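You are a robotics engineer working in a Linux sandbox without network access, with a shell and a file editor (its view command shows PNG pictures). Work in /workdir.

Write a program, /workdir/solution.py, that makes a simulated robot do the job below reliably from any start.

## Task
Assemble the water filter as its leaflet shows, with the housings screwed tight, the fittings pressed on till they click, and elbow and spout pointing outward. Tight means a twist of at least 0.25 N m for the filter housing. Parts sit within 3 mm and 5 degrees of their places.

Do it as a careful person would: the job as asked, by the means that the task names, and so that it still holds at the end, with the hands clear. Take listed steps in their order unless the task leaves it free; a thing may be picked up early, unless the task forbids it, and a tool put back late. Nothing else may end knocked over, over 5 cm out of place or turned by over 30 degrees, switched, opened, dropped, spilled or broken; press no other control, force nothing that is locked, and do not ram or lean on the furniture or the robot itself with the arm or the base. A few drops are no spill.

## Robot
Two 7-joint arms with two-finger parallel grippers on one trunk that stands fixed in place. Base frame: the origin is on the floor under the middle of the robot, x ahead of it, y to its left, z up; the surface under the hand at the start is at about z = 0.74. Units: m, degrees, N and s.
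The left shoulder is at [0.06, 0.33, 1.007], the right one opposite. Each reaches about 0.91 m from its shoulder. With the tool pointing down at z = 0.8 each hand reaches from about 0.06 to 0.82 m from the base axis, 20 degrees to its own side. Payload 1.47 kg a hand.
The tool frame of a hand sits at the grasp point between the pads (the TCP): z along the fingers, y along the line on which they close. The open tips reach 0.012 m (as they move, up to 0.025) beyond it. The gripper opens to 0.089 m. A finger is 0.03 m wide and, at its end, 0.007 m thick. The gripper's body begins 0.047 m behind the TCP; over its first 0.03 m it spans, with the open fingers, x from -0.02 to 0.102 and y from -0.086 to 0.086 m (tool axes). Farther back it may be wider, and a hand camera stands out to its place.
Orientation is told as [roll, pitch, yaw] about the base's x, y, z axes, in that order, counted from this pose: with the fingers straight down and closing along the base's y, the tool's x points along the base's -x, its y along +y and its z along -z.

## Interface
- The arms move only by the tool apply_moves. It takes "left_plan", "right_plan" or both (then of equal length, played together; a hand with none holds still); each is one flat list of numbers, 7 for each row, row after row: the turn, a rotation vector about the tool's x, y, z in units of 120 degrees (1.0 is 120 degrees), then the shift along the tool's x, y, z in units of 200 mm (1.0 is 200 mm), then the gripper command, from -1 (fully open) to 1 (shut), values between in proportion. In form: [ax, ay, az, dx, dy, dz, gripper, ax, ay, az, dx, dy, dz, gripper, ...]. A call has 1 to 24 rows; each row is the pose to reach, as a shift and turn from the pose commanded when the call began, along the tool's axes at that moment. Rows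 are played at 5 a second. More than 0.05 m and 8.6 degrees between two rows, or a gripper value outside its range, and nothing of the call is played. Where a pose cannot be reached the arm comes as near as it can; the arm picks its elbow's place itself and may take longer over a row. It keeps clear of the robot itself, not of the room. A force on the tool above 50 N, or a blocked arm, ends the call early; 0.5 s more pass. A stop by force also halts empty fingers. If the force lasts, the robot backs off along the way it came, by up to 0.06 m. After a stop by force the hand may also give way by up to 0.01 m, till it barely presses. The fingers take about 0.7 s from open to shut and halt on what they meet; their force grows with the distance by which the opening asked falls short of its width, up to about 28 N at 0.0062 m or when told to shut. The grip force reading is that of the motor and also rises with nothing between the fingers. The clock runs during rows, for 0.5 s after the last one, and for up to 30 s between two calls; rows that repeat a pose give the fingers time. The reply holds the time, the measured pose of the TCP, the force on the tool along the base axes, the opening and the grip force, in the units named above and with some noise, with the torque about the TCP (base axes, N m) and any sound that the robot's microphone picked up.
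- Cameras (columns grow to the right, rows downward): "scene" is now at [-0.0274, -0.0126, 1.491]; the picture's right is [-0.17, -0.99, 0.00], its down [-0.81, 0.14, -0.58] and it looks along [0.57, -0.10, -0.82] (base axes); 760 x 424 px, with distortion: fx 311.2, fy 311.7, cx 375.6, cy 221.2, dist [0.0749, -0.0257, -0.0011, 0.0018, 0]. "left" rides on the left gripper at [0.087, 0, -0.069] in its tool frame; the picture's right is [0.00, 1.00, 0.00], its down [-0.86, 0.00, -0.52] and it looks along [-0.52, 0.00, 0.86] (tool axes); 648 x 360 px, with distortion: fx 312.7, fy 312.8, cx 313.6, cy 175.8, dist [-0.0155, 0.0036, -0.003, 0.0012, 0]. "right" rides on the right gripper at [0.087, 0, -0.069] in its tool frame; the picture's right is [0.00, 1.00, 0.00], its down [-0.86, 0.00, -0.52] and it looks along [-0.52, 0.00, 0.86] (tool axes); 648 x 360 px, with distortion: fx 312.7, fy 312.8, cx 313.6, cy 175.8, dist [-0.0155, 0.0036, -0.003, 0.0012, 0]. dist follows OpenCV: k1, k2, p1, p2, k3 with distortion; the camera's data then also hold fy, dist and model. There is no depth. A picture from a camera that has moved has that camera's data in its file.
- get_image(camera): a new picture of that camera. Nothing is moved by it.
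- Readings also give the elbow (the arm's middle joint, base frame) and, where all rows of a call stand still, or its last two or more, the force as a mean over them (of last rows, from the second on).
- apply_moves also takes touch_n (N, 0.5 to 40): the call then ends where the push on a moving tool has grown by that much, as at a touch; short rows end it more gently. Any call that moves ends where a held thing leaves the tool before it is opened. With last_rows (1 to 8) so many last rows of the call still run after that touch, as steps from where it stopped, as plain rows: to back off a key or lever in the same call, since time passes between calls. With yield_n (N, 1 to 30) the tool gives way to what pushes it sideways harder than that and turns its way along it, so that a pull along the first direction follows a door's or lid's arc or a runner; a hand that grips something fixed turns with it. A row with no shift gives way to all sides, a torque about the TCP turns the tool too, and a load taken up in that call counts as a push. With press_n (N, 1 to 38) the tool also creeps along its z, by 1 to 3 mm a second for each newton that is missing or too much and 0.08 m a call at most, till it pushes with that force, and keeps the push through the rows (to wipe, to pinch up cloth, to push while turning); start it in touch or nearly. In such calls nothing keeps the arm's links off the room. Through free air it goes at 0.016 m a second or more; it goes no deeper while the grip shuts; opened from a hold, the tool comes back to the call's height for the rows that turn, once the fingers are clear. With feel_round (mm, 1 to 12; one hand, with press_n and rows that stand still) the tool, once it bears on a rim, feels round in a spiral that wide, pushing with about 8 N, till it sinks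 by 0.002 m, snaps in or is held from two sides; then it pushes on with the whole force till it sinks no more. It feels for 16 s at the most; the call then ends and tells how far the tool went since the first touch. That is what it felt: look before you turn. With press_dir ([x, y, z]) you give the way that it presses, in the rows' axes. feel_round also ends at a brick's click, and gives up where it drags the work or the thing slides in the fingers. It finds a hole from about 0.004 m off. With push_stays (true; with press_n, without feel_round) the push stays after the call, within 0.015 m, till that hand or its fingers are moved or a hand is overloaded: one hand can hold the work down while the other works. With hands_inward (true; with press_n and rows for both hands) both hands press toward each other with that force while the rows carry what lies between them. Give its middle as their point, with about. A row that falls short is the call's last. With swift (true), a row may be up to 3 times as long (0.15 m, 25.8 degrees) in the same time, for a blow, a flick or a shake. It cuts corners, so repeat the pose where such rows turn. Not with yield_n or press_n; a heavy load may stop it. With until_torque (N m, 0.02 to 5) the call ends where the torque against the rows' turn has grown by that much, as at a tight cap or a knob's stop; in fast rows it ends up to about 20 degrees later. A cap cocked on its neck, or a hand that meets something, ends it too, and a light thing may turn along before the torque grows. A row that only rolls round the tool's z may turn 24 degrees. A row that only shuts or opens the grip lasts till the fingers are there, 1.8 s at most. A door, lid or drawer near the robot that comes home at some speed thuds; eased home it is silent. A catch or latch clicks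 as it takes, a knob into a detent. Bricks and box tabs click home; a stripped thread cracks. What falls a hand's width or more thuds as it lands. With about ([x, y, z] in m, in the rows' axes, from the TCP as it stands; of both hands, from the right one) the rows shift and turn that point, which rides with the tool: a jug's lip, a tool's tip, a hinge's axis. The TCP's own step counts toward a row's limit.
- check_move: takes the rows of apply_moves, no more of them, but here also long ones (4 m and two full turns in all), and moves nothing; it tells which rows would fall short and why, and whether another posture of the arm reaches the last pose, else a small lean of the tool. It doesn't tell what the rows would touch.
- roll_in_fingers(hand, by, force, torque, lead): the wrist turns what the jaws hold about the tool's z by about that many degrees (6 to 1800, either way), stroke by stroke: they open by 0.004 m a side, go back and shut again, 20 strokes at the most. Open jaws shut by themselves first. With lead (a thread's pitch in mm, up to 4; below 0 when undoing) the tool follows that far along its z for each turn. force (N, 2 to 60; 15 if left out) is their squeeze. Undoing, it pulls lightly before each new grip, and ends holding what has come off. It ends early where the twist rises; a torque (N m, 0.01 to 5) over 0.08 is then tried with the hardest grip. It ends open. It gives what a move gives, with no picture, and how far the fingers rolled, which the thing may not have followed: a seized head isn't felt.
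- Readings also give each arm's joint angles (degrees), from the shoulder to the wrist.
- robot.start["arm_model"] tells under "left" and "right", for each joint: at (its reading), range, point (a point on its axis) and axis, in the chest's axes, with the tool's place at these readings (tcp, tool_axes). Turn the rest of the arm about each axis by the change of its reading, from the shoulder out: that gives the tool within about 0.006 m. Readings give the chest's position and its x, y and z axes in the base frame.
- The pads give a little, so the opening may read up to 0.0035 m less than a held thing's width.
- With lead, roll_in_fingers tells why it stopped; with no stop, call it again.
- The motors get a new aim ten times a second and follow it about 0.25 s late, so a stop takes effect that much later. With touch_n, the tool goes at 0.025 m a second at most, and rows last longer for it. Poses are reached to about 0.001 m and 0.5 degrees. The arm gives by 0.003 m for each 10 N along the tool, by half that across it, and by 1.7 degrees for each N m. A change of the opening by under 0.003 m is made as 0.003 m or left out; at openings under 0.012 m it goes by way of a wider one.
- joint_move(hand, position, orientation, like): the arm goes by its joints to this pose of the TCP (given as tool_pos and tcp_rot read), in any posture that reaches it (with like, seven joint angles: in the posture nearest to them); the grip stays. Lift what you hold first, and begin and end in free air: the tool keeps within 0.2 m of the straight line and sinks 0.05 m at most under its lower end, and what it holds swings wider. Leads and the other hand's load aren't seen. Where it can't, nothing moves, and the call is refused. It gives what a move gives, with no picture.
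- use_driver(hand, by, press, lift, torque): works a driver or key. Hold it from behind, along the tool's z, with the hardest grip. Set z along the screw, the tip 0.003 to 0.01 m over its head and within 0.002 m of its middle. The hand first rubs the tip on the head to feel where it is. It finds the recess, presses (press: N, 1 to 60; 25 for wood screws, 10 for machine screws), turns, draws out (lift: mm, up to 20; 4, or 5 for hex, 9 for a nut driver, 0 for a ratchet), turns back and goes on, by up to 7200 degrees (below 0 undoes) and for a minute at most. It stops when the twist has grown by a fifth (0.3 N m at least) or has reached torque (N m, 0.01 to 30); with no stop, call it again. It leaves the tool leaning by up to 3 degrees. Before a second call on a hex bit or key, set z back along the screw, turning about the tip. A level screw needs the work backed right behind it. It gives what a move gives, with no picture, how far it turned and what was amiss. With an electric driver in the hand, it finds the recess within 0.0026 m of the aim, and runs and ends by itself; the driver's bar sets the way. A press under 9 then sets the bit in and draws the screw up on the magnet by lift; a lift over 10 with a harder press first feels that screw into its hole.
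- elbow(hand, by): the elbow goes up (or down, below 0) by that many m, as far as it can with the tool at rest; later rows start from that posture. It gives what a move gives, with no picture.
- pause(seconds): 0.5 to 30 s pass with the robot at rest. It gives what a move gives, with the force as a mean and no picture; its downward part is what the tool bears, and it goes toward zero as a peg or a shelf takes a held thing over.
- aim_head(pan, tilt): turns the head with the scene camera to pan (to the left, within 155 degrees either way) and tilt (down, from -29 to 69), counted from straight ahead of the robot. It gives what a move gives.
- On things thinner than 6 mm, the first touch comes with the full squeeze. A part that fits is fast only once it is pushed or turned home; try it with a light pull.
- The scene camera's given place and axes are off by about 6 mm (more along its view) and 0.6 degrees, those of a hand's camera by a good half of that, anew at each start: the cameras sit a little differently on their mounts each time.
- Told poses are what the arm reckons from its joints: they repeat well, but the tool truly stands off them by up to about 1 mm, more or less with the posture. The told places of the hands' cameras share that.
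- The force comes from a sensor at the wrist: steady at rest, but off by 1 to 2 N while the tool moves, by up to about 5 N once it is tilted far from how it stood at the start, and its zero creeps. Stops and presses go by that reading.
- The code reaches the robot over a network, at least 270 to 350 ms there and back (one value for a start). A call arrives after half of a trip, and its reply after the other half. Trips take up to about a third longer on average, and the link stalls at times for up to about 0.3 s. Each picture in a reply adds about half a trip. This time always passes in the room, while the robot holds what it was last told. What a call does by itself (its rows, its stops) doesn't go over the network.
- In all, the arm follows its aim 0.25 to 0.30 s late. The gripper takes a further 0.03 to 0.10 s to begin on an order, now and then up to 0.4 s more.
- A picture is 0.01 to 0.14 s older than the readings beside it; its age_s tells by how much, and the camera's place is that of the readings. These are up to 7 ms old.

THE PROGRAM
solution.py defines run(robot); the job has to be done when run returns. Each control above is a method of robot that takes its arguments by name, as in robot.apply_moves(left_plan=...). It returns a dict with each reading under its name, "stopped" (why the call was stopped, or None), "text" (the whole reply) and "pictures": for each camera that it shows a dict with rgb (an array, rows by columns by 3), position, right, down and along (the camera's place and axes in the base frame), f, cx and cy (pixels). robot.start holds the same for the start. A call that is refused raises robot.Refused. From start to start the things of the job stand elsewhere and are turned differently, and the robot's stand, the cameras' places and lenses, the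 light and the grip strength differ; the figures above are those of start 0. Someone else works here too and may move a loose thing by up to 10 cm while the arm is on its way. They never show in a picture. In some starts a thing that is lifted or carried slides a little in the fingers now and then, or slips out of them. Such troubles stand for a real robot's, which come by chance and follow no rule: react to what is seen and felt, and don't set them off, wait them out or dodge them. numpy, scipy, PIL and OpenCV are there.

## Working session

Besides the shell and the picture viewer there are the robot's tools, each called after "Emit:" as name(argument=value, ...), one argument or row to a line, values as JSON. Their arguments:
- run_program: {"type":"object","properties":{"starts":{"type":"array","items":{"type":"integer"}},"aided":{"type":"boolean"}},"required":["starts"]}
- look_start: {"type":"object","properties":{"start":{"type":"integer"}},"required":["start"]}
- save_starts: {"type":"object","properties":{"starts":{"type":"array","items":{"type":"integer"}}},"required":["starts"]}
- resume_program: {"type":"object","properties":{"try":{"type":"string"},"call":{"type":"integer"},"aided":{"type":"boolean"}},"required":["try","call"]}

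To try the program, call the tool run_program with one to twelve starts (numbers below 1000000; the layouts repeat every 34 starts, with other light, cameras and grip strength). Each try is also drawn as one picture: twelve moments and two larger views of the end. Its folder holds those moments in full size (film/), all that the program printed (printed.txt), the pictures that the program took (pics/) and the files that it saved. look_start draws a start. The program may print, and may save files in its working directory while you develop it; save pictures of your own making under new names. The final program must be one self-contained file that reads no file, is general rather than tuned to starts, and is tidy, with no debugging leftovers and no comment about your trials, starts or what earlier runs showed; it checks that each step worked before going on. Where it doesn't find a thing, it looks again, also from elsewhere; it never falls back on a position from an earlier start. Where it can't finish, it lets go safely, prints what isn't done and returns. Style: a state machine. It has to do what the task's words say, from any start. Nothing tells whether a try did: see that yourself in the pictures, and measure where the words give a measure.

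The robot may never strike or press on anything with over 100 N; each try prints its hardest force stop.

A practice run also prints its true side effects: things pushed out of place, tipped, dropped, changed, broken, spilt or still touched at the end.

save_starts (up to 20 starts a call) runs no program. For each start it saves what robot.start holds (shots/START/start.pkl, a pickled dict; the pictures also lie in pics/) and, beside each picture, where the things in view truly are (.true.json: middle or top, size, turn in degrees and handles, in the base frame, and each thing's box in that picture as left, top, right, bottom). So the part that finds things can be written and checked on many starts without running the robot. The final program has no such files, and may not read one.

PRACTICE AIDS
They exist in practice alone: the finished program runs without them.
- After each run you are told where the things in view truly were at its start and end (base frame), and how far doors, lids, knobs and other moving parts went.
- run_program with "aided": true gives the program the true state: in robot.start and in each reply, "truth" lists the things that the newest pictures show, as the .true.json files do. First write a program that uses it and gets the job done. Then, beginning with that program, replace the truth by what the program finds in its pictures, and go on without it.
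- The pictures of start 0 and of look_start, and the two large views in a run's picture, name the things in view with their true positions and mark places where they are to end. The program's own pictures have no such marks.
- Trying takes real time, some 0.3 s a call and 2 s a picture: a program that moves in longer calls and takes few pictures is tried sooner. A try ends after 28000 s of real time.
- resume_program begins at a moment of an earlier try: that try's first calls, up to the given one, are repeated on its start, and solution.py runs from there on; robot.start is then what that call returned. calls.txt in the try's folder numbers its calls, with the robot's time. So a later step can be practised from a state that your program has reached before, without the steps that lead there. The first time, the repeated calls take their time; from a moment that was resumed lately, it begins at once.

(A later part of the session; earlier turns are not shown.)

```bash
cd /workdir && cat src/50_*
```

```text
# --------------------------------------------------------------------------------------------
# Finding things: a search over coloured regions, then a fit to the edges
# --------------------------------------------------------------------------------------------

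PAINTS = ["elsewhere", "wood", "teal", "paper", "chrome", "glass", "white", "black", "grey", "orange", "red", "green", "blue"]
REST_TILTS = {"ring": (0,), "plug": (0, 42, 126, 180), "gauge": (0, 66, 90, 180), "knob": (0, 90, 180), "spout": (90,)}
SIDED = ("elbow", "spout", *FURNISHINGS)
FACING = ("leaflet", "ring board", "spout board")
TWO_ENDED = ("ring", "sediment", "carbon", "resin")
TWO_FACED = {"base": 2, "knob": 0, "plug": 0, "housing": 0}  # easily mistaken for themselves, turned about this axis


def nudged(poses, steps, pivots):
    """Poses shifted and turned about pivots by steps of (x, y, z, rotation vector)."""
    return frame(origin=pivots + steps[..., :3]) @ spin(steps[..., 3:]) @ frame(origin=-pivots) @ poses


def find_table(views):
    """The near right and far left corners of the wooden top."""
    xs, ys = np.arange(100, 1400, 5), np.arange(-1100, 1000, 5)
    floor, votes = grid(xs, ys, [TABLE]), 0
    for view in views:
        pixels = view.project(floor)
        wood = view.likeness["wood"] > np.maximum(view.likeliest - 0.1, 1)
        seen = view.shows(pixels) & ~view.fingers.hides(view.eye, floor) & (norm(floor - view.eye) < 1000)
        votes = votes + seen * np.where(view.look_up(wood, pixels), 1, -0.7)
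    wood = ndimage.binary_opening(votes.reshape(len(xs), len(ys)) > 0.9, iterations=2)
    patches, _ = ndimage.label(ndimage.binary_dilation(wood, iterations=2))
    wood &= patches == np.argmax(np.bincount(patches[wood]))
    rows, columns = np.flatnonzero(wood.sum(1) > 12), np.flatnonzero(wood.sum(0) > 12)
    return np.array([[xs[rows[0]], ys[columns[0]]], [xs[rows[-1]], ys[columns[-1]]]], float)


def drawing(view, body, grow=0):
    """A body as the view would show it, in numbers of PAINTS."""
    def layer(solid):
        return max(solid.half) < 100, -norm(point_of(body.pose, solid.pose[:3, 3]) - view.eye)

    drawn = np.zeros(view.rgb.shape[:2], np.uint8)
    for solid in sorted(body.solids, key=layer):
        view.paint(drawn, moved(body.pose, hull(solid)), PAINTS.index(solid.colour), grow * (solid.colour != "teal"))
        if body.kind == "ring":
            view.paint(drawn, moved(body.pose @ solid.pose, circle(24) * (solid.bore - 1.5 * grow)), 0)
    return drawn


class Evidence:
    """How strongly the pixels of a view speak for each colour, beyond what known things explain."""

    def __init__(self, view, table, bodies):
        self.view, self.maps = view, {}
        self.expected = np.zeros(view.rgb.shape[:2], np.uint8)
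        view.paint(self.expected, grid(np.linspace(*table[:, 0], 30), np.linspace(*table[:, 1], 30), [TABLE]), 1)
        for body in sorted(bodies, key=lambda body: (body.kind not in FURNISHINGS, -norm(body.centre - view.eye))):
            drawn = drawing(view, body, 2)
            np.copyto(self.expected, drawn, where=drawn > 0)
        self.cover = self.expected > PAINTS.index("teal")
        self.blind = drawing(view, view.fingers, 3) > 0

    def likeness(self, colour):
        known = self.view.likeness
        if colour == "glass":
            return np.max([known["glass on teal"], known["glass on wood"], known["blue"]], 0).astype(np.float32)
        return known["white" if colour == "paper" else colour].astype(np.float32)

    def background(self):
        """The log-likelihood of each pixel if it shows what is expected there."""
        if "background" not in self.maps:
            anything = self.view.likeliest
            loose = {"elsewhere": 0.3, "paper": 1.5, "chrome": 0, "glass": 0}
            layers = [anything - loose[name] if name in loose else self.likeness(name) for name in PAINTS]
            for name in ("paper", "white"):
                layers[PAINTS.index(name)] = np.maximum(self.likeness("white"), anything - 1.5)
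            self.maps["background"] = np.take_along_axis(np.array(layers), self.expected[None], 0)[0]
        return self.maps["background"]

    def of(self, colour):
        """A map from -1 (this colour is not here) to 1 (it is here, and nothing known explains it)."""
        if colour not in self.maps:
            if colour == "chrome":
                odds = np.where((self.expected == 0) | self.cover, 0, np.clip(3 - self.background(), -0.4, 2))
            else:
                odds = self.likeness(colour) - np.maximum(self.background(), self.view.likeliest - 2.5)
            odds = np.clip(odds / 2.5, np.where(self.cover, -0.2, -0.5 if colour == "paper" else -1), 1)
            odds = cv2.GaussianBlur(np.where(self.blind, 0, odds).astype(np.float32), (0, 0), 0.8)
            odds[[0, -1]], odds[:, [0, -1]] = 0, 0
            self.maps[colour] = odds
        return self.maps[colour]


def probes(body, count):
    """Points spread over the outside of a body, by colour."""
    spread = {}
    for solid in (solid for solid in body.solids if solid.half[0] * max(solid.half) > 25):
        points = skin(solid, body.reach / 14)
        spread.setdefault(solid.colour, []).append(points[body.gap(moved(body.pose, points)) > -0.05])
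    spread = {colour: np.vstack(points) for colour, points in spread.items()}
    total = sum(np.sqrt(len(points)) for points in spread.values())
    return {colour: points[np.random.default_rng(0).permutation(len(points))[:int(count * np.sqrt(len(points)) / total)]]
            for colour, points in spread.items()}


def region_score(points, poses, evidence):
    """For each pose, the mean evidence under the probe points, summed over the views."""
    score = np.zeros(len(poses))
    for colour, local in points.items():
        placed = moved(poses, local).astype(np.float32)
        for item in evidence:
            score += item.view.look_up(item.of(colour), item.view.project(placed)).sum(1)
    return score / sum(map(len, points.values()))


def coloured_places(body, evidence, table, count):
    """Clouds of points in space at which the views agree on a body's main colour, best first."""
    step, colour = 5.0, body.solids[0].colour
    corner = np.r_[table[0] - 30, TABLE + 3]
    size = np.int32(np.r_[np.minimum(table[1], (1050, 800)) + 30 - corner[:2], 165] / step)
    votes, seen = np.zeros((2, *size[::-1]), np.float32)
    for item in evidence:
        lens = item.view.camera.matrix @ inverse(item.view.pose)[:3]
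        layers = np.dstack([item.of(colour), np.float32(~item.blind)])
        for level in range(size[2]):
            plane = lens @ np.transpose([(step, 0, 0, 0), (0, step, 0, 0), (*(corner + level * step * Z), 1)])
            warped = cv2.warpPerspective(layers, plane, size[:2], flags=cv2.INTER_LINEAR | cv2.WARP_INVERSE_MAP)
            warped[np.add.outer(plane[2, 1] * np.arange(size[1]), plane[2, 0] * np.arange(size[0])) + plane[2, 2] < 30] = 0
            votes[level] += warped[..., 0]
            seen[level] += warped[..., 1]
    agreement = (votes / (seen + 1.5)).T * (seen.T > 1.5)
    blur = np.sort(body.solids[0].half)[1] / 2.5 / step
    density, places = ndimage.gaussian_filter(np.maximum(agreement, 0) ** 2, blur, mode="constant"), []
    cells = np.argwhere(agreement > 0.1)
    while len(places) < count and len(cells):
        distance = norm(cells - cells[np.argmax(density[tuple(cells.T)])]) * step
        cloud = cells[distance < 0.8 * body.reach]
        cloud = cloud[agreement[tuple(cloud.T)] > 0.6 * agreement[tuple(cloud.T)].max()]
        places.append(corner + step * cloud)
        cells = cells[distance > max(body.reach * 0.9, 30)]
    return places


def guesses(body, spots, rng, count):
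    """Random poses of a body that put its first solid on one of the spots."""
    rotation = turn(Z, rng.uniform(-1, 1, count) * (35 if body.kind in FACING else 180))
    if body.kind in FURNISHINGS:
        return frame(rotation[:, :3, :3], rng.choice(spots, count))
    resting = rng.choice(REST_TILTS.get(body.kind, (0, 90, 90)), count)
    lean = np.where(rng.random(count) < 0.7, resting, np.degrees(np.arccos(rng.uniform(-1, 1, count))))
    roll = np.where(rng.random(count) < 0.6, rng.choice((-90, 90), count), rng.uniform(0, 360, count))
    rotation = (rotation @ turn(Y, lean) @ turn(Z, roll))[:, :3, :3]
    anchors = rng.choice(skin(body.solids[0], body.reach / 10), count)
    return frame(rotation, rng.choice(spots, count) - np.einsum("nij,nj->ni", rotation, anchors))


def distinct(body, poses, scores, count, apart):
    """The best of some poses that differ from each other in place or bearing."""
    marks = moved(poses, body.middle + body.reach * np.array([Z, -Z, X if body.kind in SIDED else 0 * X]))
    chosen, left = [], np.argsort(-scores)
    while len(left) and len(chosen) < count:
        chosen.append(left[0])
        left = left[norm(marks[left] - marks[left[0]]).max(1) > apart]
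    return poses[chosen], scores[chosen]


def climb(body, poses, evidence, rng, points=90, start=0.25, end=0.012, tries=24):
    """Lets each pose wander toward better agreement with the coloured regions."""
    points = probes(body, points)
    scale = (FLAT if body.kind in FURNISHINGS else FREE) * np.repeat([body.reach, 57], 3)
    for size in np.geomspace(start, end, 14):
        steps = rng.normal(size=(len(poses), tries, 6)) * scale * size * (rng.random((len(poses), tries, 6)) < 0.6)
        steps[:, 0] = 0
        trials = nudged(poses[:, None], steps, point_of(poses, body.middle)[:, None])
        lowest = moved(trials, np.vstack(list(points.values())))[..., 2].min(-1) - TABLE
        scores = region_score(points, trials.reshape(-1, 4, 4), evidence).reshape(lowest.shape)
        scores -= 0.1 * np.maximum(-1 - lowest, 0) + 0.005 * np.maximum(lowest - 16, 0)
        if body.kind in FACING:
            scores -= np.abs(heading(trials)) > 35
        poses, scores = trials[np.arange(len(poses)), scores.argmax(1)], scores.max(1)
    return poses, scores


def edge_profiles(body, view, others, span):
    """The visible outline points of a body, their normals in the picture, and the strength of
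    the edges found along these normals, in steps of half a pixel.  Close up, where a pixel is
    finer than the shapes are known, several pixels count as one."""
    eye, grain = point_of(inverse(body.pose), view.eye), norm(body.centre - view.eye) / view.camera.matrix[0, 0]
    zoom = max(1, 0.65 / grain)
    pieces = [outline(solid, eye, 4 * grain * zoom) for solid in body.solids]
    local, ways = (np.vstack(part) for part in zip(*pieces))
    points = moved(body.pose, local)
    pixels = view.project(points)
    along = view.project(moved(body.pose, local + ways)) - pixels
    keep = view.shows(pixels, 4) & (norm(along) > 0.1) & (points[:, 2] > TABLE - 1)
    sight = unit(body.centre - view.eye)
    nearby = [other for other in others if norm(np.cross(sight, other.centre - view.eye)) < other.reach + 1.3 * body.reach]
    for other in (body, view.fingers, *nearby):
        keep[keep] = ~other.hides(view.eye, points[keep])
    if not keep.any():
        return None
    along, pixels = unit(along[keep]), pixels[keep]
    normals = along[:, ::-1] * (1, -1)
    line = pixels[:, None] + normals[:, None] * zoom * np.arange(-span - 1, span + 1.1, 0.5)[:, None]
    tones = sum(cv2.remap(view.smooth, (line + aside * along[:, None]).astype(np.float32), None, cv2.INTER_LINEAR,
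                          borderMode=cv2.BORDER_REPLICATE) for aside in (-1.2, 0, 1.2)) / 3
    return local[keep], pixels, normals / zoom, norm(tones[:, 3:-1] - tones[:, 1:-3])


def nearest_edges(strength, expected):
    """The offset of the edge next to the expected one in each profile, and the trust it deserves."""
    rows, offsets = np.arange(len(strength)), (np.arange(strength.shape[1]) - strength.shape[1] // 2) / 2
    peaks = (strength[:, 1:-1] >= strength[:, :-2]) & (strength[:, 1:-1] > strength[:, 2:])
    column = np.argmax(peaks * strength[:, 1:-1] * np.exp(-((offsets[1:-1] - expected[:, None]) / 1.6) ** 2), 1) + 1
    before, top, after = (strength[rows, column + i] for i in (-1, 0, 1))
    between = np.clip(0.25 * (after - before) / np.maximum(2 * top - before - after, 1e-6), -0.5, 0.5)
    return offsets[column] + between, peaks[rows, column - 1] * top ** 2 / (top ** 2 + 0.35 ** 2)


def step_to_edges(slope, target, weight, values):
    """The robust least-squares step of some values, which are counted in spreads about zero."""
    step = np.zeros(len(values))
    for scale in (2.0, 1.0, 0.6, 0.6):
        robust = weight / (1 + ((slope @ step - target) / scale) ** 2)
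        step = np.linalg.solve(slope.T @ (slope * robust[:, None]) + np.eye(len(values)), slope.T @ (robust * target) - values)
    return step


def fit_edges(body, views, others, spread, spans, pivot=None, weight=150):
    """Moves a body, by about `spread` along and about the axes of a pivot frame, until its outline
    lies on the edges in the views.  Returns the share of the outline that found an edge."""
    pivot = frame(origin=body.centre) if pivot is None else pivot
    start, axes, rng = body.pose, pivot[:3, :3], np.random.default_rng(0)
    values, support = np.zeros(6), 0.0

    def pose_at(values):
        return nudged(start, ((values * spread).reshape(values.shape[:-1] + (2, 3)) @ axes.T).reshape(values.shape), pivot[:3, 3])

    for span in spans:
        strengths, slopes = [], []
        for view in views:
            found = edge_profiles(body, view, others, span)
            if found:
                local, pixels, normals, strength = found
                shifted = view.project(moved(pose_at(values + 0.01 * np.eye(6)), local))
                slopes.append(np.sum((shifted - pixels) * normals, -1).T / 0.01)
                strengths.append(strength)
        if sum(map(len, strengths)) < 12:
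            return 0.0
        strength, slope, step = np.vstack(strengths), np.vstack(slopes), np.zeros(6)
        if span > 3:
            some = rng.permutation(len(slope))[:700]
            merit = np.pad(strength / (strength + 0.5), ((0, 0), (1, 1)), constant_values=0.2)
            for size in np.geomspace(1, 0.04, 10):
                trials = step + size * rng.normal(size=(300, 6)) * (np.arange(300) > 0)[:, None]
                columns = np.clip(np.rint(2 * (trials @ slope[some].T + span)) + 1, 0, merit.shape[1] - 1).astype(int)
                step = trials[np.argmax(merit[some, columns].mean(1) - 0.002 * np.sum((values + trials) ** 2, 1))]
        target, trust = nearest_edges(strength, slope @ step)
        step += step_to_edges(slope, target - slope @ step, trust * min(1, weight / len(slope)), values + step)
        values = values + step
        body.pose, support = pose_at(values), np.mean(trust * (np.abs(slope @ step - target) < 0.9))
    return support


def refine_mounts(cameras, views, bodies):
    """Corrects the cameras' mounts and the bodies' poses together, so that all outlines fit."""
    blocks, nudges = len(cameras) + len(bodies), 0.01 * np.eye(6)
    spreads = [body.freedom * (3, 3, 3, 3, 3, 3) for body in bodies]
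    for span in (3, 3, 2):
        slopes, targets, weights = [], [], []
        for (number, body), view in itertools.product(enumerate(bodies), views):
            found = edge_profiles(body, view, [other for other in bodies if other is not body], span)
            if found:
                local, pixels, normals, strength = found
                by_body = nudged(body.pose, nudges * spreads[number], body.centre)
                by_mount = view.pose @ inverse(view.told @ mount_from(view.camera.errors + nudges)) @ body.pose
                slope = np.zeros((len(local), blocks, 6))
                for block, poses in ((number, by_body), (len(bodies) + cameras.index(view.camera), by_mount)):
                    slope[:, block] = np.sum((view.project(moved(poses, local)) - pixels) * normals, -1).T / 0.01
                target, trust = nearest_edges(strength, np.zeros(len(local)))
                slopes.append(slope.reshape(len(local), -1))
                targets.append(target)
                weights.append(trust * min(1, 60 / len(local)))
        values = np.r_[np.zeros(6 * len(bodies)), *(camera.errors for camera in cameras)]
        steps = step_to_edges(np.vstack(slopes), np.concatenate(targets), np.concatenate(weights), values).reshape(-1, 6)
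        for body, step, spread in zip(bodies, steps, spreads):
            body.pose = nudged(body.pose, step * spread, body.centre)
        for camera, step in zip(cameras, steps[len(bodies):]):
            camera.errors = camera.errors + step


def colour_match(body, evidence):
    """How well the colours inside a body's outline suit it: the mean evidence, and its sum over
    the views with the area counted in squares of the body's reach."""
    total, area = 0.0, 1e-3
    for item in evidence:
        drawn = drawing(item.view, body)
        scale = (item.view.camera.matrix[0, 0] * body.reach / norm(body.centre - item.view.eye)) ** 2
        for colour in {solid.colour for solid in body.solids}:
            total += item.of(colour)[drawn == PAINTS.index(colour)].sum() / scale
        area += np.count_nonzero(drawn[~item.blind]) / scale
    return total / area, total


def ground_under(points, bodies):
    """The height of the table, the boards or the base under each point."""
    sky = points.mean(0) + 1e6 * Z
    tops = [sky[2] - ray_entry(solid, body.pose, sky, unit(points - sky))
            for body in bodies if body.kind in FURNISHINGS[1:] for solid in body.solids]
    return np.max([np.full(len(points), TABLE), *tops], 0)


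def stood_up(body, end, others):
    """The body exactly on end, with its axis up or down, or None if nothing is there to carry it."""
    pose = turned_about(body.pose, swing(body.pose[:3, 2], end * Z), point_of(body.pose, body.solids[0].pose[:3, 3]))
    points = moved(pose, body.skin)
    rises = np.round(ground_under(points, others) - points[:, 2], 1)
    rises, votes = np.unique(rises[(np.abs(rises) < 8) & body.faces(-end)], return_counts=True)
    return body.at(raised(pose, rises[np.argmax(votes)]), FLAT) if len(rises) else None


Sighting = namedtuple("Sighting", "merit match support body")


def sighting(body, evidence, others, spans=(5, 3, 2)):
    """Fits a body to the edges and tells how well it then agrees with the views."""
    spread = (6, 6, 6, 2, 2, 2) if body.kind in FURNISHINGS else np.repeat([3, np.clip(200 / body.reach, 4, 10)], 3)
    support = fit_edges(body, [item.view for item in evidence], others, body.freedom * spread, spans)
    match, total = colour_match(body, evidence)
    sunk = max(0, TABLE - 1.5 - body.bottom) if body.kind not in FURNISHINGS else 0
    merit = (total / len(evidence) + 0.3) * support ** 1.5 * (1 if body.freedom[2] else 1.15) / (1 + 0.15 * sunk)
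    return Sighting(merit, match, support, body)


def best_sighting(shape, poses, evidence, others):
    """The best fit that starts from one of these poses, from the same turned over, or on end."""
    def best(bodies, count=1, spans=(5, 3, 2)):
        return sorted((sighting(body, evidence, others, spans) for body in bodies if body), key=lambda one: -one.merit)[:count]

    kind = shape.kind
    found = best([shape.at(pose) for pose in poses], 3, (10, 5, 3) if kind in FURNISHINGS else (5, 3))
    first = found[0].body
    again = [one.body for one in found]
    if kind in TWO_FACED:
        again.append(shape.at(turned_about(first.pose, turn(first.pose[:3, TWO_FACED[kind]], 180), first.centre)))
    if kind not in FURNISHINGS:
        again += [stood_up(first, end, others) for end in (1, -1) if end > 0 or kind not in TWO_ENDED]
    return best(again)[0]


def clearness(view, body, others):
    """How well a view shows the place of a body: 1 for a free view from 400 mm."""
    marks = body.centre + 0.5 * body.reach * np.array([X, -X, Y, -Y, Z])
    framed = view.shows(view.project(marks)) & ~view.fingers.hides(view.eye, marks)
    hidden = np.any([other.hides(view.eye, marks) for other in others] or [False], 0)
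    return np.mean(framed * np.where(hidden, 0.3, 1)) * (400 / max(norm(body.centre - view.eye), 330)) ** 2


def coverage(body, views, others):
    return sum(clearness(view, body, others) for view in views)


def best_views(evidence, body, others, count=5):
    worth = np.array([clearness(item.view, body, others) for item in evidence])
    return [evidence[number] for number in np.argsort(-worth)[:count] if worth[number] > 0.1]


def search_furnishing(body, evidence, table, known):
    """The likeliest sighting of one of the large things."""
    rng = np.random.default_rng(0)
    poses = guesses(body, grid(np.arange(table[0, 0], 1050, 10), np.arange(*table[:, 1], 10), [TABLE]), rng, 5000)
    poses, _ = distinct(body, poses, region_score(probes(body, 40), poses, evidence), 40, 0.5 * body.reach)
    poses, _ = distinct(body, *climb(body, poses, evidence, rng), 6, 0.5 * body.reach)
    return best_sighting(body, climb(body, poses, evidence, rng, 900, 0.08, 0.005, 12)[0], evidence, known)


def search_place(kind, spots, evidence, known):
    """The likeliest sighting of a part at a cloud of points that have its colour."""
    rng, body = np.random.default_rng(0), Body(kind, np.eye(4))
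    body.pose = frame(origin=spots.mean(0) - body.middle)
    evidence = best_views(evidence, body, known)
    if not evidence:
        return Sighting(0, 0, 0, body)
    poses = guesses(body, spots, rng, 2500)
    poses, _ = distinct(body, poses, region_score(probes(body, 40), poses, evidence), 40, 0.4 * body.reach)
    poses, _ = distinct(body, *climb(body, poses, evidence, rng), 10, 0.3 * body.reach)
    return best_sighting(body, poses, evidence, known)


def search_holder(board, evidence, known):
    """The likeliest sighting of the spout standing in its holder."""
    body = Body("spout", board.pose @ SPOUT_HOLDER)
    evidence = best_views(evidence, body, [], 6)
    poses = body.pose @ turn(Z, np.arange(0, 360, 3))
    poses, _ = distinct(body, poses, region_score(probes(body, 300), poses, evidence), 5, 15)
    return max((sighting(Body("spout", pose, freedom=np.array([0.5, 0.5, 0.05, 0.3, 0.3, 1])), evidence, known)
                for pose in poses), key=lambda one: one.merit)
```

```bash
cd /workdir && cat src/55_* src/60_*
```

```text
# --------------------------------------------------------------------------------------------
# The model of the table
# --------------------------------------------------------------------------------------------

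# What there is, in the order in which it is best looked for, and the edge support that proves it.
STOCK = {"base": (1, 0.37), "leaflet": (1, 0.33), "spout board": (1, 0.33), "ring board": (1, 0.33),
         "ring": (3, 0.6), "plug": (3, 0.56), "resin": (1, 0.6), "sediment": (1, 0.62), "carbon": (1, 0.58),
         "spout": (1, 0.3), "housing": (3, 0.34), "knob": (1, 0.64), "gauge": (1, 0.66), "elbow": (1, 0.6)}


def convincing(found, share=1.0):
    return found.support > share * STOCK[found.body.kind][1] and found.match > 0.2


class Scene:
    """Where everything is.  `mounted` holds the parts on the base with their poses on it, and
    `held` the part in a hand.  `hints` are places where missing things may be."""

    def __init__(self, table):
        self.table, self.bodies, self.mounted, self.held, self.hints = table, [], {}, None, {}

    def all_of(self, kind):
        return [body for body in self.bodies if body.kind == kind]

    def loose(self):
        return [body for body in self.without(*self.mounted) if body.kind not in FURNISHINGS]

    def without(self, *bodies):
        """What stands on the table, but for some bodies."""
        gone = (self.held, *bodies, *(() if self.all_of("base") else self.mounted))
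        return [body for body in self.bodies if body not in gone]

    def missing(self):
        return [kind for kind, (count, _) in STOCK.items() if len(self.all_of(kind)) < count]

    @property
    def base(self):
        return self.all_of("base")[0]

    def assembly(self, pose, *but):
        """The base at some pose with the parts on it, as one body."""
        return Body("base", pose, SHAPES["base"] + [solid._replace(pose=seat @ solid.pose) for body, seat in self.mounted.items()
                                                    for solid in body.solids if body not in but])

    def move_base(self, pose):
        self.base.pose = shift(*pose[:2, 3], TABLE) @ turn(Z, heading(pose))
        for body, seat in self.mounted.items():
            body.pose = self.base.pose @ seat

    def mount(self, body, seat):
        self.mounted[body], body.pose, body.freedom = seat, self.base.pose @ seat, FLAT

    def lose(self, body):
        """Takes a thing that is not where it was thought to be out of the model."""
        self.bodies.remove(body)
        self.mounted.pop(body, None)
        self.hints[body.kind] = [body.centre]

    def evidence(self, views, *unknown):
        return [Evidence(view, self.table, self.without(*unknown)) for view in views]

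    def has_room(self, body):
        points = moved(body.pose, body.skin)
        return all(np.mean(other.gap(points) < -4) < 0.15 for other in self.without() if other.kind != "leaflet")

    def sightings(self, kind, views):
        """Sightings of a thing of this kind that is not in the model yet, likeliest first."""
        evidence, known = self.evidence(views), self.without()
        if kind in FURNISHINGS:
            shape = self.assembly(np.eye(4)) if kind == "base" else Body(kind.replace("ring", "spout"), np.eye(4))
            yield search_furnishing(shape, evidence, self.table, known)
            return
        if kind == "spout" and self.all_of("spout board"):
            yield search_holder(self.all_of("spout board")[0], evidence, known)
        for spots in coloured_places(Body(kind, np.eye(4)), evidence, self.table, 3):
            yield search_place(kind, spots, evidence, known)

    def add(self, body):
        if body.kind in FURNISHINGS:
            on_left = "board" in body.kind and body.centre[1] > np.mean(self.table[:, 1])
            body = Body("ring board" if on_left else body.kind, body.pose)
        self.bodies.append(body)
        if body.kind == "base":
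            self.move_base(body.pose)

    def find(self, kind, views):
        """Adds one more thing of a kind, if the views show it.  Otherwise notes the best hints."""
        doubtful = []
        for found in self.sightings(kind, views):
            seen_enough = kind in FURNISHINGS or coverage(found.body, views, self.without()) > 1.5
            if convincing(found) and seen_enough and self.has_room(found.body):
                self.add(found.body)
                return True
            doubtful.append((found.match * found.support, found.body.centre))
        self.hints[kind] = [centre for worth, centre in sorted(doubtful, key=lambda one: -one[0]) if worth > 0.08]
        return False

    def take_stock(self, views, kinds=STOCK):
        """Looks for what is missing; each find explains some pixels and so helps the next."""
        tried = {}
        while todo := [kind for kind in self.missing() if kind in kinds and tried.get(kind) != len(self.bodies)]:
            kind = min(todo, key=lambda kind: kind in tried and kind not in FURNISHINGS or tried.get(kind, 0) / 100)
            if not self.find(kind, views):
                tried[kind] = len(self.bodies)

    def confirm(self, body, view):
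        """Fits a part to a close view.  False if the view does not show it at its place."""
        found = sighting(body.at(body.pose), self.evidence([view], body), self.without(body), (9, 4, 2))
        if convincing(found, 0.85):
            body.pose = found.body.pose
        return convincing(found, 0.85)

    def vanished(self, view):
        """The loose parts whose places a view shows well, but empty."""
        return [body for body in self.loose() if clearness(view, body, self.without(body)) > 1.3 and body.kind != "spout"
                and colour_match(body, self.evidence([view], body))[0] < -0.3]

    def sight_base(self, view, seat, *but):
        """Fits the base to a close view of a seat.  Returns the base's pose as the view shows it,
        which shares the camera's errors with all else in that view, or None if it is not there."""
        whole = self.assembly(self.base.pose, *but)
        others = [*self.without(self.base, *self.mounted), *but]
        support = fit_edges(whole, [view], others, (3, 3, 1, 0.25, 0.25, 1), (9, 4, 2), frame(origin=(whole.pose @ seat)[:3, 3]))
        if support < 0.2:
            return None
        self.move_base(whole.pose)
        return whole.pose

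    def sight_held(self, view, grip):
        """Fits the held part to a view from its hand; `grip` is the frame between the pads.  One
        view tells little of its distance, so there it stays much as it was thought to be."""
        trial = self.held.at(self.held.pose)
        support = fit_edges(trial, [view], [], (2, 0.8, 1.5, 1, 5, 1.5), (9, 4, 2), grip, 12)
        if support > 0.25:
            self.held.pose = trial.pose
        return support > 0.25

    def free_places(self, body, stance):
        """Poses of a part in a stance on level ground all over the work's part of the table, by
        spot and heading, and the room around the part in each."""
        corner = np.array([self.table[0, 0], self.base.centre[1] - 600])
        cells = grid(corner[0] + np.arange(0, 550, 5), corner[1] + np.arange(0, 1200, 5), [TABLE])
        ground = ground_under(cells, self.without()).reshape(110, 240)
        taken = (ground > TABLE + 10) | (np.abs(cells[:, 1] - self.table[:, 1].mean()) > np.ptp(self.table[:, 1]) / 2 - 20).reshape(110, 240)
        taken[[0, -1]], taken[:, [0, -1]] = True, True

        def cell_of(points):
            return tuple(np.moveaxis(np.clip(np.rint((points[..., :2] - corner) / 5), 0, (109, 239)).astype(int), -1, 0))

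        for other in self.without(body):
            points = moved(other.pose, other.skin)
            taken[cell_of(points[points[:, 2] > TABLE + (10 if other.kind in FURNISHINGS else 0)])] = True
        spots = cells.reshape(110, 240, 3)[8:-8:4, 8:-8:4].reshape(-1, 3)
        footprint = moved(stance, body.skin[::len(body.skin) // 40 | 1]) * 1.15
        under = cell_of(spots[:, None, None] + footprint)
        room = np.where(np.ptp(ground[under], axis=-1) < 0.5, 5 * ndimage.distance_transform_edt(~taken)[under].min(-1), 0)
        spots[:, 2] = ground[cell_of(spots)]
        return frame(origin=spots[:, None]) @ stance, room


# --------------------------------------------------------------------------------------------
# Ways to hold each part, and the places where the parts belong
# --------------------------------------------------------------------------------------------

# A hold is a line on the part that comes between the pads.  `sides` are the turns of the tool, from
# pointing down the part's axis, at which the pads fit it.  A round part needs just one of them.
Hold = namedtuple("Hold", "start end width sides cost")
Grasp = namedtuple("Grasp", "tool width opening cost")  # the tool's pose in the frame of the part

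ROUND, FLANKS, FRONTS, ENDS = turn(Z, [0]), turn(Z, [0, 180]), turn(Z, [90, 270]), turn(X, [90, 270])
CARTRIDGE_HOLDS = [Hold((0, 0, 0), (0, 0, 100), 37.6, ROUND, 0)]
HOLDS = {
    "sediment": CARTRIDGE_HOLDS, "carbon": CARTRIDGE_HOLDS, "resin": CARTRIDGE_HOLDS,
    "plug": [Hold((0, 0, 16.2), (0, 0, 30), 15.5, ROUND, 0), Hold((0, 0, 11), (0, 0, 17), 35.4, ROUND, 2)],
    "housing": [Hold((0, 0, 95), (0, 0, 116), 56, ROUND, 0), Hold((0, 0, 15), (0, 0, 93), 52, ROUND, 1)],
    "gauge": [Hold((0, 0, 21), (0, 0, 34), 34, ROUND, 0)],
    "knob": [Hold((0, 0, 0), (0, 0, 24), 27.5, ROUND, 0)],
    "elbow": [Hold((0, 0, 0), (0, 0, 32), 20, FLANKS, 0), Hold((12, 0, 16), (12, 0, 30), 44, FRONTS, 0.5),
              Hold((-8, 0, 16), (8, 0, 16), 32, ENDS, 1)],
    "spout": [Hold((0, 0, 112), (6, 0, 156), 12, FLANKS, 0), Hold((0, 0, 35), (0, 0, 125), 12, FLANKS, 1.5),
              Hold((0, 0, 35), (0, 0, 125), 12, FRONTS, 1.5)],
}


@dataclass(eq=False)
class Step:
    """A part of the leaflet's stage, and its pose on the base.  The hand stops at some heights
    over that pose to look, and may let go where no more than `slack` is left to drop."""
    stage: int
    kind: str
    seat: np.ndarray
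    stops: tuple
    slack: float = 0.0


STEPS = [
    *[Step(2, "ring", shift(*at, BASE_TOP), (45, 27), 21) for at in COLLARS],
    *[Step(3, kind, shift(*at, BASE_TOP), (50, 32)) for kind, at in zip(("sediment", "carbon", "resin"), COLLARS)],
    *[Step(4, "plug", shift(*at, BASE_TOP + 88), (36, 18), 4) for at in COLLARS],
    *[Step(5, "housing", shift(*at, BASE_TOP + 11), (125, 20)) for at in COLLARS],
    *[Step(6, kind, shift(*STUDS[kind], BASE_TOP), (38, 20)) for kind in ("gauge", "knob")],
    Step(7, "elbow", shift(*STUDS["elbow"], BASE_TOP) @ turn(Z, 180), (38, 20)),
    Step(7, "spout", shift(*STUDS["spout"], BASE_TOP), (38, 20)),
]
FITTINGS = tuple(STUDS)
THREAD_DEPTH, THREAD_PITCH = 6.0, 2.0


def ring_grasps():
    """The soft ring is taken by its wall, from either face, so that it stays round."""
    tool = shift(y=23.2, z=1 + tip_depth(9)) @ TOOL_DOWN
    return [Grasp(face @ tool @ turn(Z, roll), 9, opening, cost)
            for face in (np.eye(4), shift(z=5.4) @ turn(X, 180)) for roll in (0, 180) for opening, cost in ((22, 0), (17, 1))]


@functools.cache
def grasps_of(kind):
    """All grasps that put enough of a hold between the pads and leave the rest of the part free."""
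    if kind == "ring":
        return ring_grasps()
    body, found = Body(kind, np.eye(4)), []
    points = np.vstack([skin(solid, 3) for solid in body.solids])
    for hold in HOLDS[kind]:
        length, tip = int(norm(np.subtract(hold.end, hold.start))), tip_depth(hold.width)
        line = np.linspace(hold.start, hold.end, length + 1)
        anchors = line[[length // 2]] if length < 25 else line[np.linspace(8, length - 8, 1 + length // 16).astype(int)]
        for anchor, side, lean, across, depth in itertools.product(anchors, hold.sides, range(-165, 181, 15),
                                                                   (0, -6, 6, -11, 11), (1.5, 4, 7, 11, 17)):
            tool = frame(origin=anchor) @ side @ turn(Y, lean) @ TOOL_DOWN @ shift(-across, 0, depth - tip)
            x, _, z = moved(inverse(tool), line).T
            contact = np.count_nonzero((np.abs(x) < 13.5) & (z < tip - 1.5) & (z > tip - 34))
            x, y, z = moved(inverse(tool), points).T
            fouled = np.any((np.abs(x) < 16.5) & (z < tip + 1.5) & (np.abs(y) > hold.width / 2 + 0.6))
            if contact > 5 and not fouled and body.ball_gaps(placed_balls(tool, palm_balls(hold.width + 6)), 1).min() > 0:
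                cost = hold.cost + 14 / min(contact, 26) + abs(across) / 16 + 1.5 / depth
                found += [Grasp(tool, hold.width, hold.width + 20, cost), Grasp(tool, hold.width, hold.width + 10, cost + 1)]
    return found


def seat_spins(kind):
    """The turns about its axis in which a part may go to its place."""
    spins = turn(Z, np.zeros(1) if kind in SIDED else np.arange(0, 360, 15))
    if kind in TWO_ENDED:
        return np.concatenate([spins, spins @ shift(z=2 * Body(kind, np.eye(4)).middle[2]) @ turn(X, 180)])
    return spins


def stances(body):
    """The ways in which a part can rest, the most upright first, each as a stack of poses that
    differ in heading, with the part's middle over the origin and its lowest point at zero."""
    for lean in sorted({lean for lean in REST_TILTS.get(body.kind, (0, 90)) if lean <= 90}):
        rolls = (0,) if lean == 0 else (90, 270) if body.kind in SIDED else (0, 180)
        poses = turn(Y, lean) @ turn(Z, rolls) @ frame(origin=-body.middle)
        if lean == 0 and body.kind in TWO_ENDED:
            poses = np.concatenate([poses, turn(X, 180) @ poses])
        poses = raised(poses, -moved(poses, body.skin)[..., 2].min(1))
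        yield (turn(Z, np.arange(0, 360, 30))[:, None] @ poses).reshape(-1, 4, 4)


def load_balls(kind, in_hand):
    """A held part as balls in the frame of the tool."""
    return balls(moved(in_hand, np.vstack([skin(solid, 12) for solid in SHAPES[kind]])), 2)
```

```bash
cd /workdir && cat src/65_* src/68_*
```

```text
# --------------------------------------------------------------------------------------------
# Planning for one arm
# --------------------------------------------------------------------------------------------

HOVER, LIFT, LET_GO, MOST_LEAN = 60.0, 45.0, 9.0, 80.0
TRUNK = Body("trunk", np.eye(4), [slab(240, 480, 0, 1080, "black"), slab(200, 200, 1080, 1600, "black")])
MARGINS = {"base": 0.7, "ring board": 0.3, "spout board": 0.3, "leaflet": 10, "spout": 4, "trunk": 10}

Move = namedtuple("Move", "cost tool joints")
Plan = namedtuple("Plan", "cost grasp pick place")
Strokes = namedtuple("Strokes", "cost tool joints angle")
NO_MOVE = Move(np.inf, None, None)


def backed(tools, distance):
    return tools @ shift(z=-distance)


def lean_cost(tools):
    return (angle_between(tools[..., :3, 2], -Z) / 40) ** 2


class Planner:
    """Rates and chooses moves of one arm while the other one is parked."""

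    def __init__(self, scene, arm):
        self.chain, self.joints, self.table = arm.chain, arm.joints, scene.table
        self.bodies = [TRUNK, *scene.without()]
        self.other = arm.other.chain.bulk(arm.other.parked)[0]

    def gaps(self, spheres, far=20.0, ignore=()):
        """For each row of balls, its gap to each obstacle beyond that obstacle's margin."""
        gaps = [(spheres[..., 2] - spheres[..., 3]).min(1) - TABLE - 0.3,
                (spheres[..., 1] - spheres[..., 3]).min(1) - self.table[0, 1] - 10]
        if len(spheres) == 0:
            return np.zeros((0, 2))
        low, high = (spheres[..., :3] - spheres[..., 3:]).min((0, 1)), (spheres[..., :3] + spheres[..., 3:]).max((0, 1))
        for body in self.bodies:
            margin, extent = MARGINS.get(body.kind, 2.0), np.abs(body.pose[:3, :3]) @ body.half
            if body not in ignore and (np.abs(body.centre - (low + high) / 2) < (high - low) / 2 + extent + far + margin).all():
                gaps.append(body.ball_gaps(spheres, far + margin).min(1) - margin)
        return np.minimum(np.transpose(gaps), far)

    def link_gaps(self, joints, far=20.0):
        """The least gap of the arm's links and hand from the room and from the other arm."""
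        own = self.chain.bulk(joints)
        apart = (norm(own[:, :, None, :3] - self.other[:, :3]) - own[:, :, None, 3] - self.other[:, 3]).min((1, 2))
        return np.minimum(self.gaps(own[:, 4:14], far + 10).min(1), apart) - 10

    def rate(self, stations, ignore=()):
        """The cost of each of many moves, and the joint angles at which it begins.  A move is a
        list of stations, each with stacks of tool poses and of openings.  The costs tell of
        strained joints and of narrow gaps, and are infinite where a move cannot be made."""
        first, cost = self.chain.solve(stations[0][0])
        joints, crowding = first.copy(), np.zeros(len(cost))
        for tools, _ in stations[1:]:
            live = np.flatnonzero(np.isfinite(cost))
            if len(live):
                joints[live], miss = self.chain.descend(tools[live], joints[live], 5)
                cost[live] = np.maximum(cost[live], self.chain.strain(joints[live], miss))
        for tools, openings in stations[::-1]:
            live = np.flatnonzero(np.isfinite(cost + crowding))
            if len(live):
                hands = np.array([hand_balls(opening) for opening in np.broadcast_to(openings, len(cost))[live]])
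                gaps = self.gaps(placed_balls(tools[live], hands), 12, ignore)
                crowding[live] = np.maximum(crowding[live], np.where(gaps.min(1) > 0, np.sum((1 - gaps / 12) ** 4, 1) * 2, np.inf))
        live = np.flatnonzero(np.isfinite(cost + crowding))
        if len(live):
            cost[live] += np.where(np.minimum(self.link_gaps(first[live]), self.link_gaps(joints[live])) > 0, 0, np.inf)
        return cost + crowding, first

    def travel_cost(self, joints, start):
        return np.abs(joints - start).max(-1) / 400

    def rate_picks(self, body, tools, widths, openings):
        cost, joints = self.rate([(backed(tools, HOVER), openings), (backed(tools, 35), openings), (backed(tools, 15), openings),
                                  (raised(tools, LIFT), widths), (raised(tools, 20), widths), (tools, widths), (tools, openings)], [body])
        return cost + self.travel_cost(joints, self.joints), joints

    def rate_rests(self, body, poses):
        """How hard it would be to take a part from each of some resting poses, by one of the
        grasps that come most nearly from its top."""
        cost = np.full(len(poses), np.inf)
        for facing in np.unique(np.round(poses[:, 2, :3], 1), axis=0):
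            alike, usable = np.flatnonzero(norm(poses[:, 2, :3] - facing) < 0.1), {}
            for grasp in sorted(grasps_of(body.kind), key=lambda grasp: grasp.cost + 3 * lean_cost(grasp.tool)):
                tool, slant = poses[alike[0]] @ grasp.tool, tuple(np.round(grasp.tool[:3, :3], 1).flat)
                if tool[2, 2] < -0.65 and abs(tool[2, 1]) < 0.1 and slant not in usable:
                    hand = placed_balls(tool, hand_balls(grasp.width))
                    if (hand[:, 2] - hand[:, 3]).min() > moved(poses[alike[0]], body.skin)[:, 2].min() + 0.5:
                        usable[slant] = grasp
                if len(usable) == 2:
                    break
            for grasp in usable.values():
                cost[alike] = np.minimum(cost[alike], self.rate_picks(body, poses[alike] @ grasp.tool, grasp.width, grasp.opening)[0])
        return cost

    def best_place(self, body, grasp, goals, height, start):
        """The best way to lower a held part to one of some poses, let go and draw back."""
        tools = goals @ grasp.tool
        tools = tools[angle_between(tools[:, :3, 2], -Z) < MOST_LEAN]
        if len(tools) == 0:
            return NO_MOVE
        cost, joints = self.rate([*[(raised(tools, height * share), grasp.width) for share in (1, 0.66, 0.33)],
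                                  *[(backed(tools, distance), grasp.width + LET_GO) for distance in (HOVER, 30, 12, 0)],
                                  (tools, grasp.width)], [body])
        cost = cost + lean_cost(tools) + self.travel_cost(joints, start)
        return Move(cost.min(), tools[cost.argmin()], joints[cost.argmin()])

    def best_plan(self, body, goals, height, barred, limit):
        """The best grasp with which a part can be picked up and set at one of some poses, if it
        costs less than a limit.  Tool poses like the barred ones cost more."""
        grasps, best = grasps_of(body.kind), Plan(limit, None, None, None)
        pose, spins = body.pose, np.eye(4)[None]
        if body.kind not in SIDED:
            upward = np.degrees(np.arctan2(pose[2, 1], pose[2, 0]))
            spins = turn(Z, upward + np.arange(0, 360, 15))
        local = np.array([grasp.tool for grasp in grasps])
        tools = (pose @ spins)[None] @ local[:, None]
        leans = np.degrees(np.arccos(np.clip(-(local[:, :3, 2] @ goals[:, 2, :3].T).min(1), -1, 1)))
        hope = np.array([grasp.cost for grasp in grasps])[:, None] + lean_cost(tools) + (tools[..., 2, 1] / 0.3) ** 2
        bound = hope + np.where(leans < MOST_LEAN, (leans / 40) ** 2, np.inf)[:, None]
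        bound[(tools[..., 2, 2] > -0.4) | (np.abs(tools[..., 2, 1]) > 0.55)] = np.inf
        for tool in barred:
            bound += 3 * ((norm(tools[..., :3, 3] - tool[:3, 3]) < 12) & (np.sum(tools[..., :3, :3] * tool[:3, :3], (-1, -2)) > 2.8))
        places, tries = {}, Counter()
        slants = [(grasp.width, *np.round(grasp.tool[:3, 2], 1)) for grasp in grasps]
        while bound.min() + 0.7 < best.cost:
            batch = np.argsort(bound, None)[:min(200, np.isfinite(bound).sum())]
            numbers, sides = np.unravel_index(batch, bound.shape)
            costs, joints = self.rate_picks(body, tools[numbers, sides], *np.array([grasps[number][1:3] for number in numbers]).T)
            hopes, bound[numbers, sides] = costs + bound[numbers, sides], np.inf
            for i in np.argsort(hopes):
                number, pick = numbers[i], Move(costs[i], tools[numbers[i], sides[i]], joints[i])
                key = grasps[number].tool.tobytes()
                if hopes[i] + 0.2 < best.cost and key not in places and tries[slants[number]] < 8:
                    places[key] = self.best_place(body, grasps[number], goals, height, pick.joints)
                    tries[slants[number]] += 1
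                total = hopes[i] - (leans[number] / 40) ** 2 + places.get(key, NO_MOVE).cost
                if total < best.cost:
                    best = Plan(total, grasps[number], pick, places[key])
            bound[[tries[slant] == 8 for slant in slants]] = np.inf
        return best if best.grasp else None

    def best_strokes(self, housing):
        """The grasp on a housing's band that allows the longest, easiest turns."""
        best, headings = Strokes(np.inf, None, None, 0), -np.arange(0, 540, 7.5)
        for lean in (0, 12, -12, 24, -24, 36, -36):
            if abs(lean) / 8 + 1 > best.cost:
                break
            tools = housing.pose @ shift(z=105.5) @ turn(Z, headings) @ turn(Y, lean) @ TOOL_DOWN @ shift(z=14 - tip_depth(56))
            cost, joints = self.rate([(tools, 68), (raised(tools, -THREAD_DEPTH), 68), (raised(tools, -THREAD_DEPTH), 56)], [housing])
            entry, _ = self.rate([(backed(tools, distance), 68) for distance in (40, 20, 0)], [housing])
            smooth = (np.abs(np.diff(joints, axis=0)).max(1) < 20) & (np.abs(joints[1:, 6]) < 140) & (np.abs(joints[:-1, 6]) < 140)
            for first, steps in itertools.product(range(48), (4, 6, 8, 12, 16, 20, 24)):
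                total = abs(lean) / 8 + 24 / steps + cost[first:first + steps + 1].max() + 0.2 * entry[first]
                if smooth[first:first + steps].all() and total < best.cost:
                    best = Strokes(total, tools[first], joints[first], 7.5 * steps)
        return best

    def best_view(self, target, distance, earlier):
        """The best place from which to look at a point, away from the eyes of earlier views."""
        poses = grid(np.arange(0, 360, 15), (12, 24, 36, 48))
        tools = looking_at(target, distance, *poses.T)
        cost, joints = self.rate([(tools, FULL_OPENING), (raised(tools, -30), FULL_OPENING)])
        eyes = point_of(tools, CAMERA_IN_TOOL[:3, 3])
        for body in self.bodies:
            cost = cost + 2 * body.hides(target + 12 * Z, eyes) * (body.gap((target + 12 * Z)[None]) > 0)
        for eye in earlier:
            cost = cost + 6 * np.maximum(0, 1 - angle_between(eyes - target, eye - target) / 45)
        cost = cost + 3 * self.travel_cost(joints, self.joints) + lean_cost(tools)
        return Move(cost.min(), tools[cost.argmin()], joints[cost.argmin()])

    def route(self, goal, spheres, room):
        """Postures through which the arm can go to a goal in straight lines of its joints, with
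        the given balls in its tool frame and, except near the ends, this much room around them."""
        def free(joints):
            tools = self.chain.forward(joints)[0]
            return np.minimum(self.gaps(placed_balls(tools, spheres), room).min(1), self.link_gaps(joints, room)), tools

        def needed(tools):
            away = norm(tools[:, None, :3, 3] - ends[:, :3, 3])
            return np.minimum((end_gaps - 1.5 + 0.2 * np.maximum(away - 25, 0) - np.clip(away / 10, 0, 0.3 * np.maximum(end_gaps, 0))).min(1), room - 0.1)

        def passable(a, b):
            gaps, tools = free(np.linspace(nodes[a], nodes[b], 4 + int(np.abs(nodes[a] - nodes[b]).max() / 4)))
            places = tools[:, :3, 3]
            aside = norm(places - np.linspace(places[0], places[-1], len(places)))
            return (gaps > needed(tools)).all() and aside.max() < 160 and places[:, 2].min() > min(places[[0, -1], 2]) - 35

        nodes = np.array([self.joints, goal])
        end_gaps, ends = free(nodes)
        seeds = np.repeat(np.linspace(self.joints, goal, 3), 15, 0)
        vias, offsets = self.chain.forward(seeds)[0], np.tile(grid((0, 70, 170), (25, 60, 110, 180, 270)), (3, 1))
        vias[:, :3, 3] += unit((self.chain.shoulder - vias[:, :3, 3]) * (1, 1, 0)) * offsets[:, :1] + Z * offsets[:, 1:]
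        joints, miss = self.chain.descend(vias, seeds)
        gaps, vias = free(joints)
        usable = (miss < 1) & (gaps > needed(vias)) & (joints > self.chain.limits[:, 0] + 3).all(1) & (joints < self.chain.limits[:, 1] - 3).all(1)
        nodes, places = np.vstack([nodes, joints[usable]]), np.concatenate([ends, vias[usable]])[:, :3, 3]
        lengths = 150 + norm(places[:, None] - places) + np.abs(nodes[:, None] - nodes).max(2)
        queue, reached = [(0.0, 0.0, [0])], set()
        while queue:
            _, so_far, path = heapq.heappop(queue)
            if path[-1] not in reached and (len(path) == 1 or passable(*path[-2:])):
                if path[-1] == 1:
                    return nodes[path[1:]]
                reached.add(path[-1])
                for node in set(range(len(nodes))) - reached:
                    length = so_far + lengths[path[-1], node]
                    heapq.heappush(queue, (length + lengths[node, 1] * (node != 1), length, path + [node]))
        return None


# --------------------------------------------------------------------------------------------
# Choosing which arm moves which part, and where to
# --------------------------------------------------------------------------------------------

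@dataclass
class Task:
    """A part to be moved: to the seat of a step or, with no step, to a free spot."""
    arm: "Arm"
    body: Body
    step: Step
    plan: Plan

    def __post_init__(self):
        self.stops, self.slack = (self.step.stops, self.step.slack) if self.step else ((LIFT,), 0.0)
        self.goal = raised(self.plan.place.tool, -self.slack) @ inverse(self.plan.grasp.tool)


def span(arm, *points):
    """How far out an arm has to reach for the farthest of some points."""
    return np.max([norm((point - arm.chain.shoulder)[..., :2]) for point in points], 0)


class Foreman:
    """Finds the next task for a step.  `barred` holds tool poses at which a grasp went wrong."""

    def __init__(self, scene, arms):
        self.scene, self.arms, self.barred, self.detours = scene, arms, [], Counter()

    def seat(self, step):
        return self.scene.base.pose @ step.seat

    def nearest_arm(self, point):
        return min(self.arms, key=lambda arm: span(arm, point))

    def seat_goals(self, step):
        return raised(self.seat(step), step.slack) @ seat_spins(step.kind)

    def spot_goals(self, body, stance, arm, placer):
        """Poses of a part in a stance at free spots where one arm can set it down, and from which
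        the placer can take it as nearly from its top as that stance allows."""
        poses, room = self.scene.free_places(body, stance)
        cost = np.where(room > 25, (np.maximum(80 - room, 0) / 25) ** 2, np.inf)
        for one in (arm, placer):
            cost += (np.maximum(np.abs(span(one, poses[..., :3, 3]) - 470) - 90, 0) / 60) ** 2
        goals = []
        for column, costs in zip(poses.swapaxes(0, 1), cost.T):
            for _ in range(5):
                if np.isfinite(costs.min()):
                    goals.append(column[costs.argmin()])
                    costs[norm(column[:, :3, 3] - goals[-1][:3, 3]) < 80] = np.inf
        if not goals:
            return np.zeros((0, 4, 4))
        goals = np.array(goals)
        ease = Planner(self.scene, placer).rate_rests(body, goals)
        return goals[np.argsort(ease)[:min(36, np.sum(ease <= min(ease.min() + 1.5, 1e6)))]] if np.isfinite(ease).any() else goals[:48]

    def is_covered(self, body):
        """Whether lifting a part would push another one."""
        points = moved(raised(body.pose, np.array([6, 15, 30])), body.skin)
        return any(other.gap(points).min() < -2.5 for other in self.scene.loose() if other is not body)

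    def direct(self, step, bodies, limit=np.inf):
        """The easiest way to take one of some parts straight to the seat of a step."""
        seat, best = self.seat(step)[:3, 3], None
        for body, arm in sorted(itertools.product(bodies, self.arms), key=lambda pair: span(pair[1], pair[0].centre, seat)):
            if span(arm, body.centre, seat) > 900 or best and limit < 4:
                break
            plan = Planner(self.scene, arm).best_plan(body, self.seat_goals(step), step.stops[0] - step.slack, self.barred, limit)
            if plan:
                best, limit = Task(arm, body, step, plan), plan.cost - 0.3
        return best

    def set_aside(self, body, placer):
        """Ways to set a part down at a free spot within the reach of an arm, one for each stance."""
        for stance in stances(body):
            for arm in sorted(self.arms, key=lambda arm: span(arm, body.centre)):
                goals = self.spot_goals(body, stance, arm, placer)
                plan = len(goals) and Planner(self.scene, arm).best_plan(body, goals, LIFT, self.barred, np.inf)
                if plan:
                    yield Task(arm, body, None, plan)
                    break

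    def detour(self, step, bodies, limit):
        """A way to set a part down so that it is then easier to take to its seat.  With no limit
        to the cost, a way that only brings it into a handier pose will do."""
        handier = None
        for body in bodies:
            for task in self.set_aside(body, self.nearest_arm(self.seat(step)[:3, 3])):
                before, body.pose = body.pose, task.goal
                onward = self.direct(step, [body], limit - 3 - task.plan.cost / 4)
                body.pose = before
                if onward:
                    return task
                if limit == np.inf and self.detours[body] < 2 and not handier:
                    handier = task
        return handier

    def clearing(self, step, bodies):
        """A way to move a part that may be in the way of a step."""
        def distance(other):
            return other.gap(np.array([self.seat(step)[:3, 3], *(body.centre for body in bodies if body is not other)])).min()

        for other in sorted(self.scene.loose(), key=distance):
            if distance(other) < 130 and self.detours[other] < 2 and not self.is_covered(other):
                for task in self.set_aside(other, self.nearest_arm(other.centre)):
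                    return task
        return None

    def task_for(self, step):
        bodies = [body for body in self.scene.loose() if body.kind == step.kind]
        free = sorted((body for body in bodies if not self.is_covered(body)), key=lambda body: self.scene.base.gap(body.centre))
        strays = [body for body in free if self.scene.base.gap(body.centre) < body.reach]
        task = strays and self.direct(step, strays) or self.direct(step, free)
        if task and (task.plan.cost < 8 or self.detours[step]) or self.detours[step] > 5:
            return task
        other = self.detour(step, free, task.plan.cost if task else np.inf)
        other = other or (None if task else self.clearing(step, bodies))
        if other:
            self.detours.update([step, other.body])
        return other or task

    def task_with(self, arm, step, grasp):
        """What to do with the held part: take it to the seat of a step, or else set it down."""
        body, planner = self.scene.held, Planner(self.scene, arm)
        choices = [(step, self.seat_goals(step), step.stops[0] - step.slack)] if step else []
        choices += [(None, self.spot_goals(body, stance, arm, arm), LIFT) for stance in stances(body)]
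        for step, goals, height in choices:
            place = planner.best_place(body, grasp, goals, height, arm.joints)
            if np.isfinite(place.cost):
                return Task(arm, body, step, Plan(place.cost, grasp, None, place))
        return None
```

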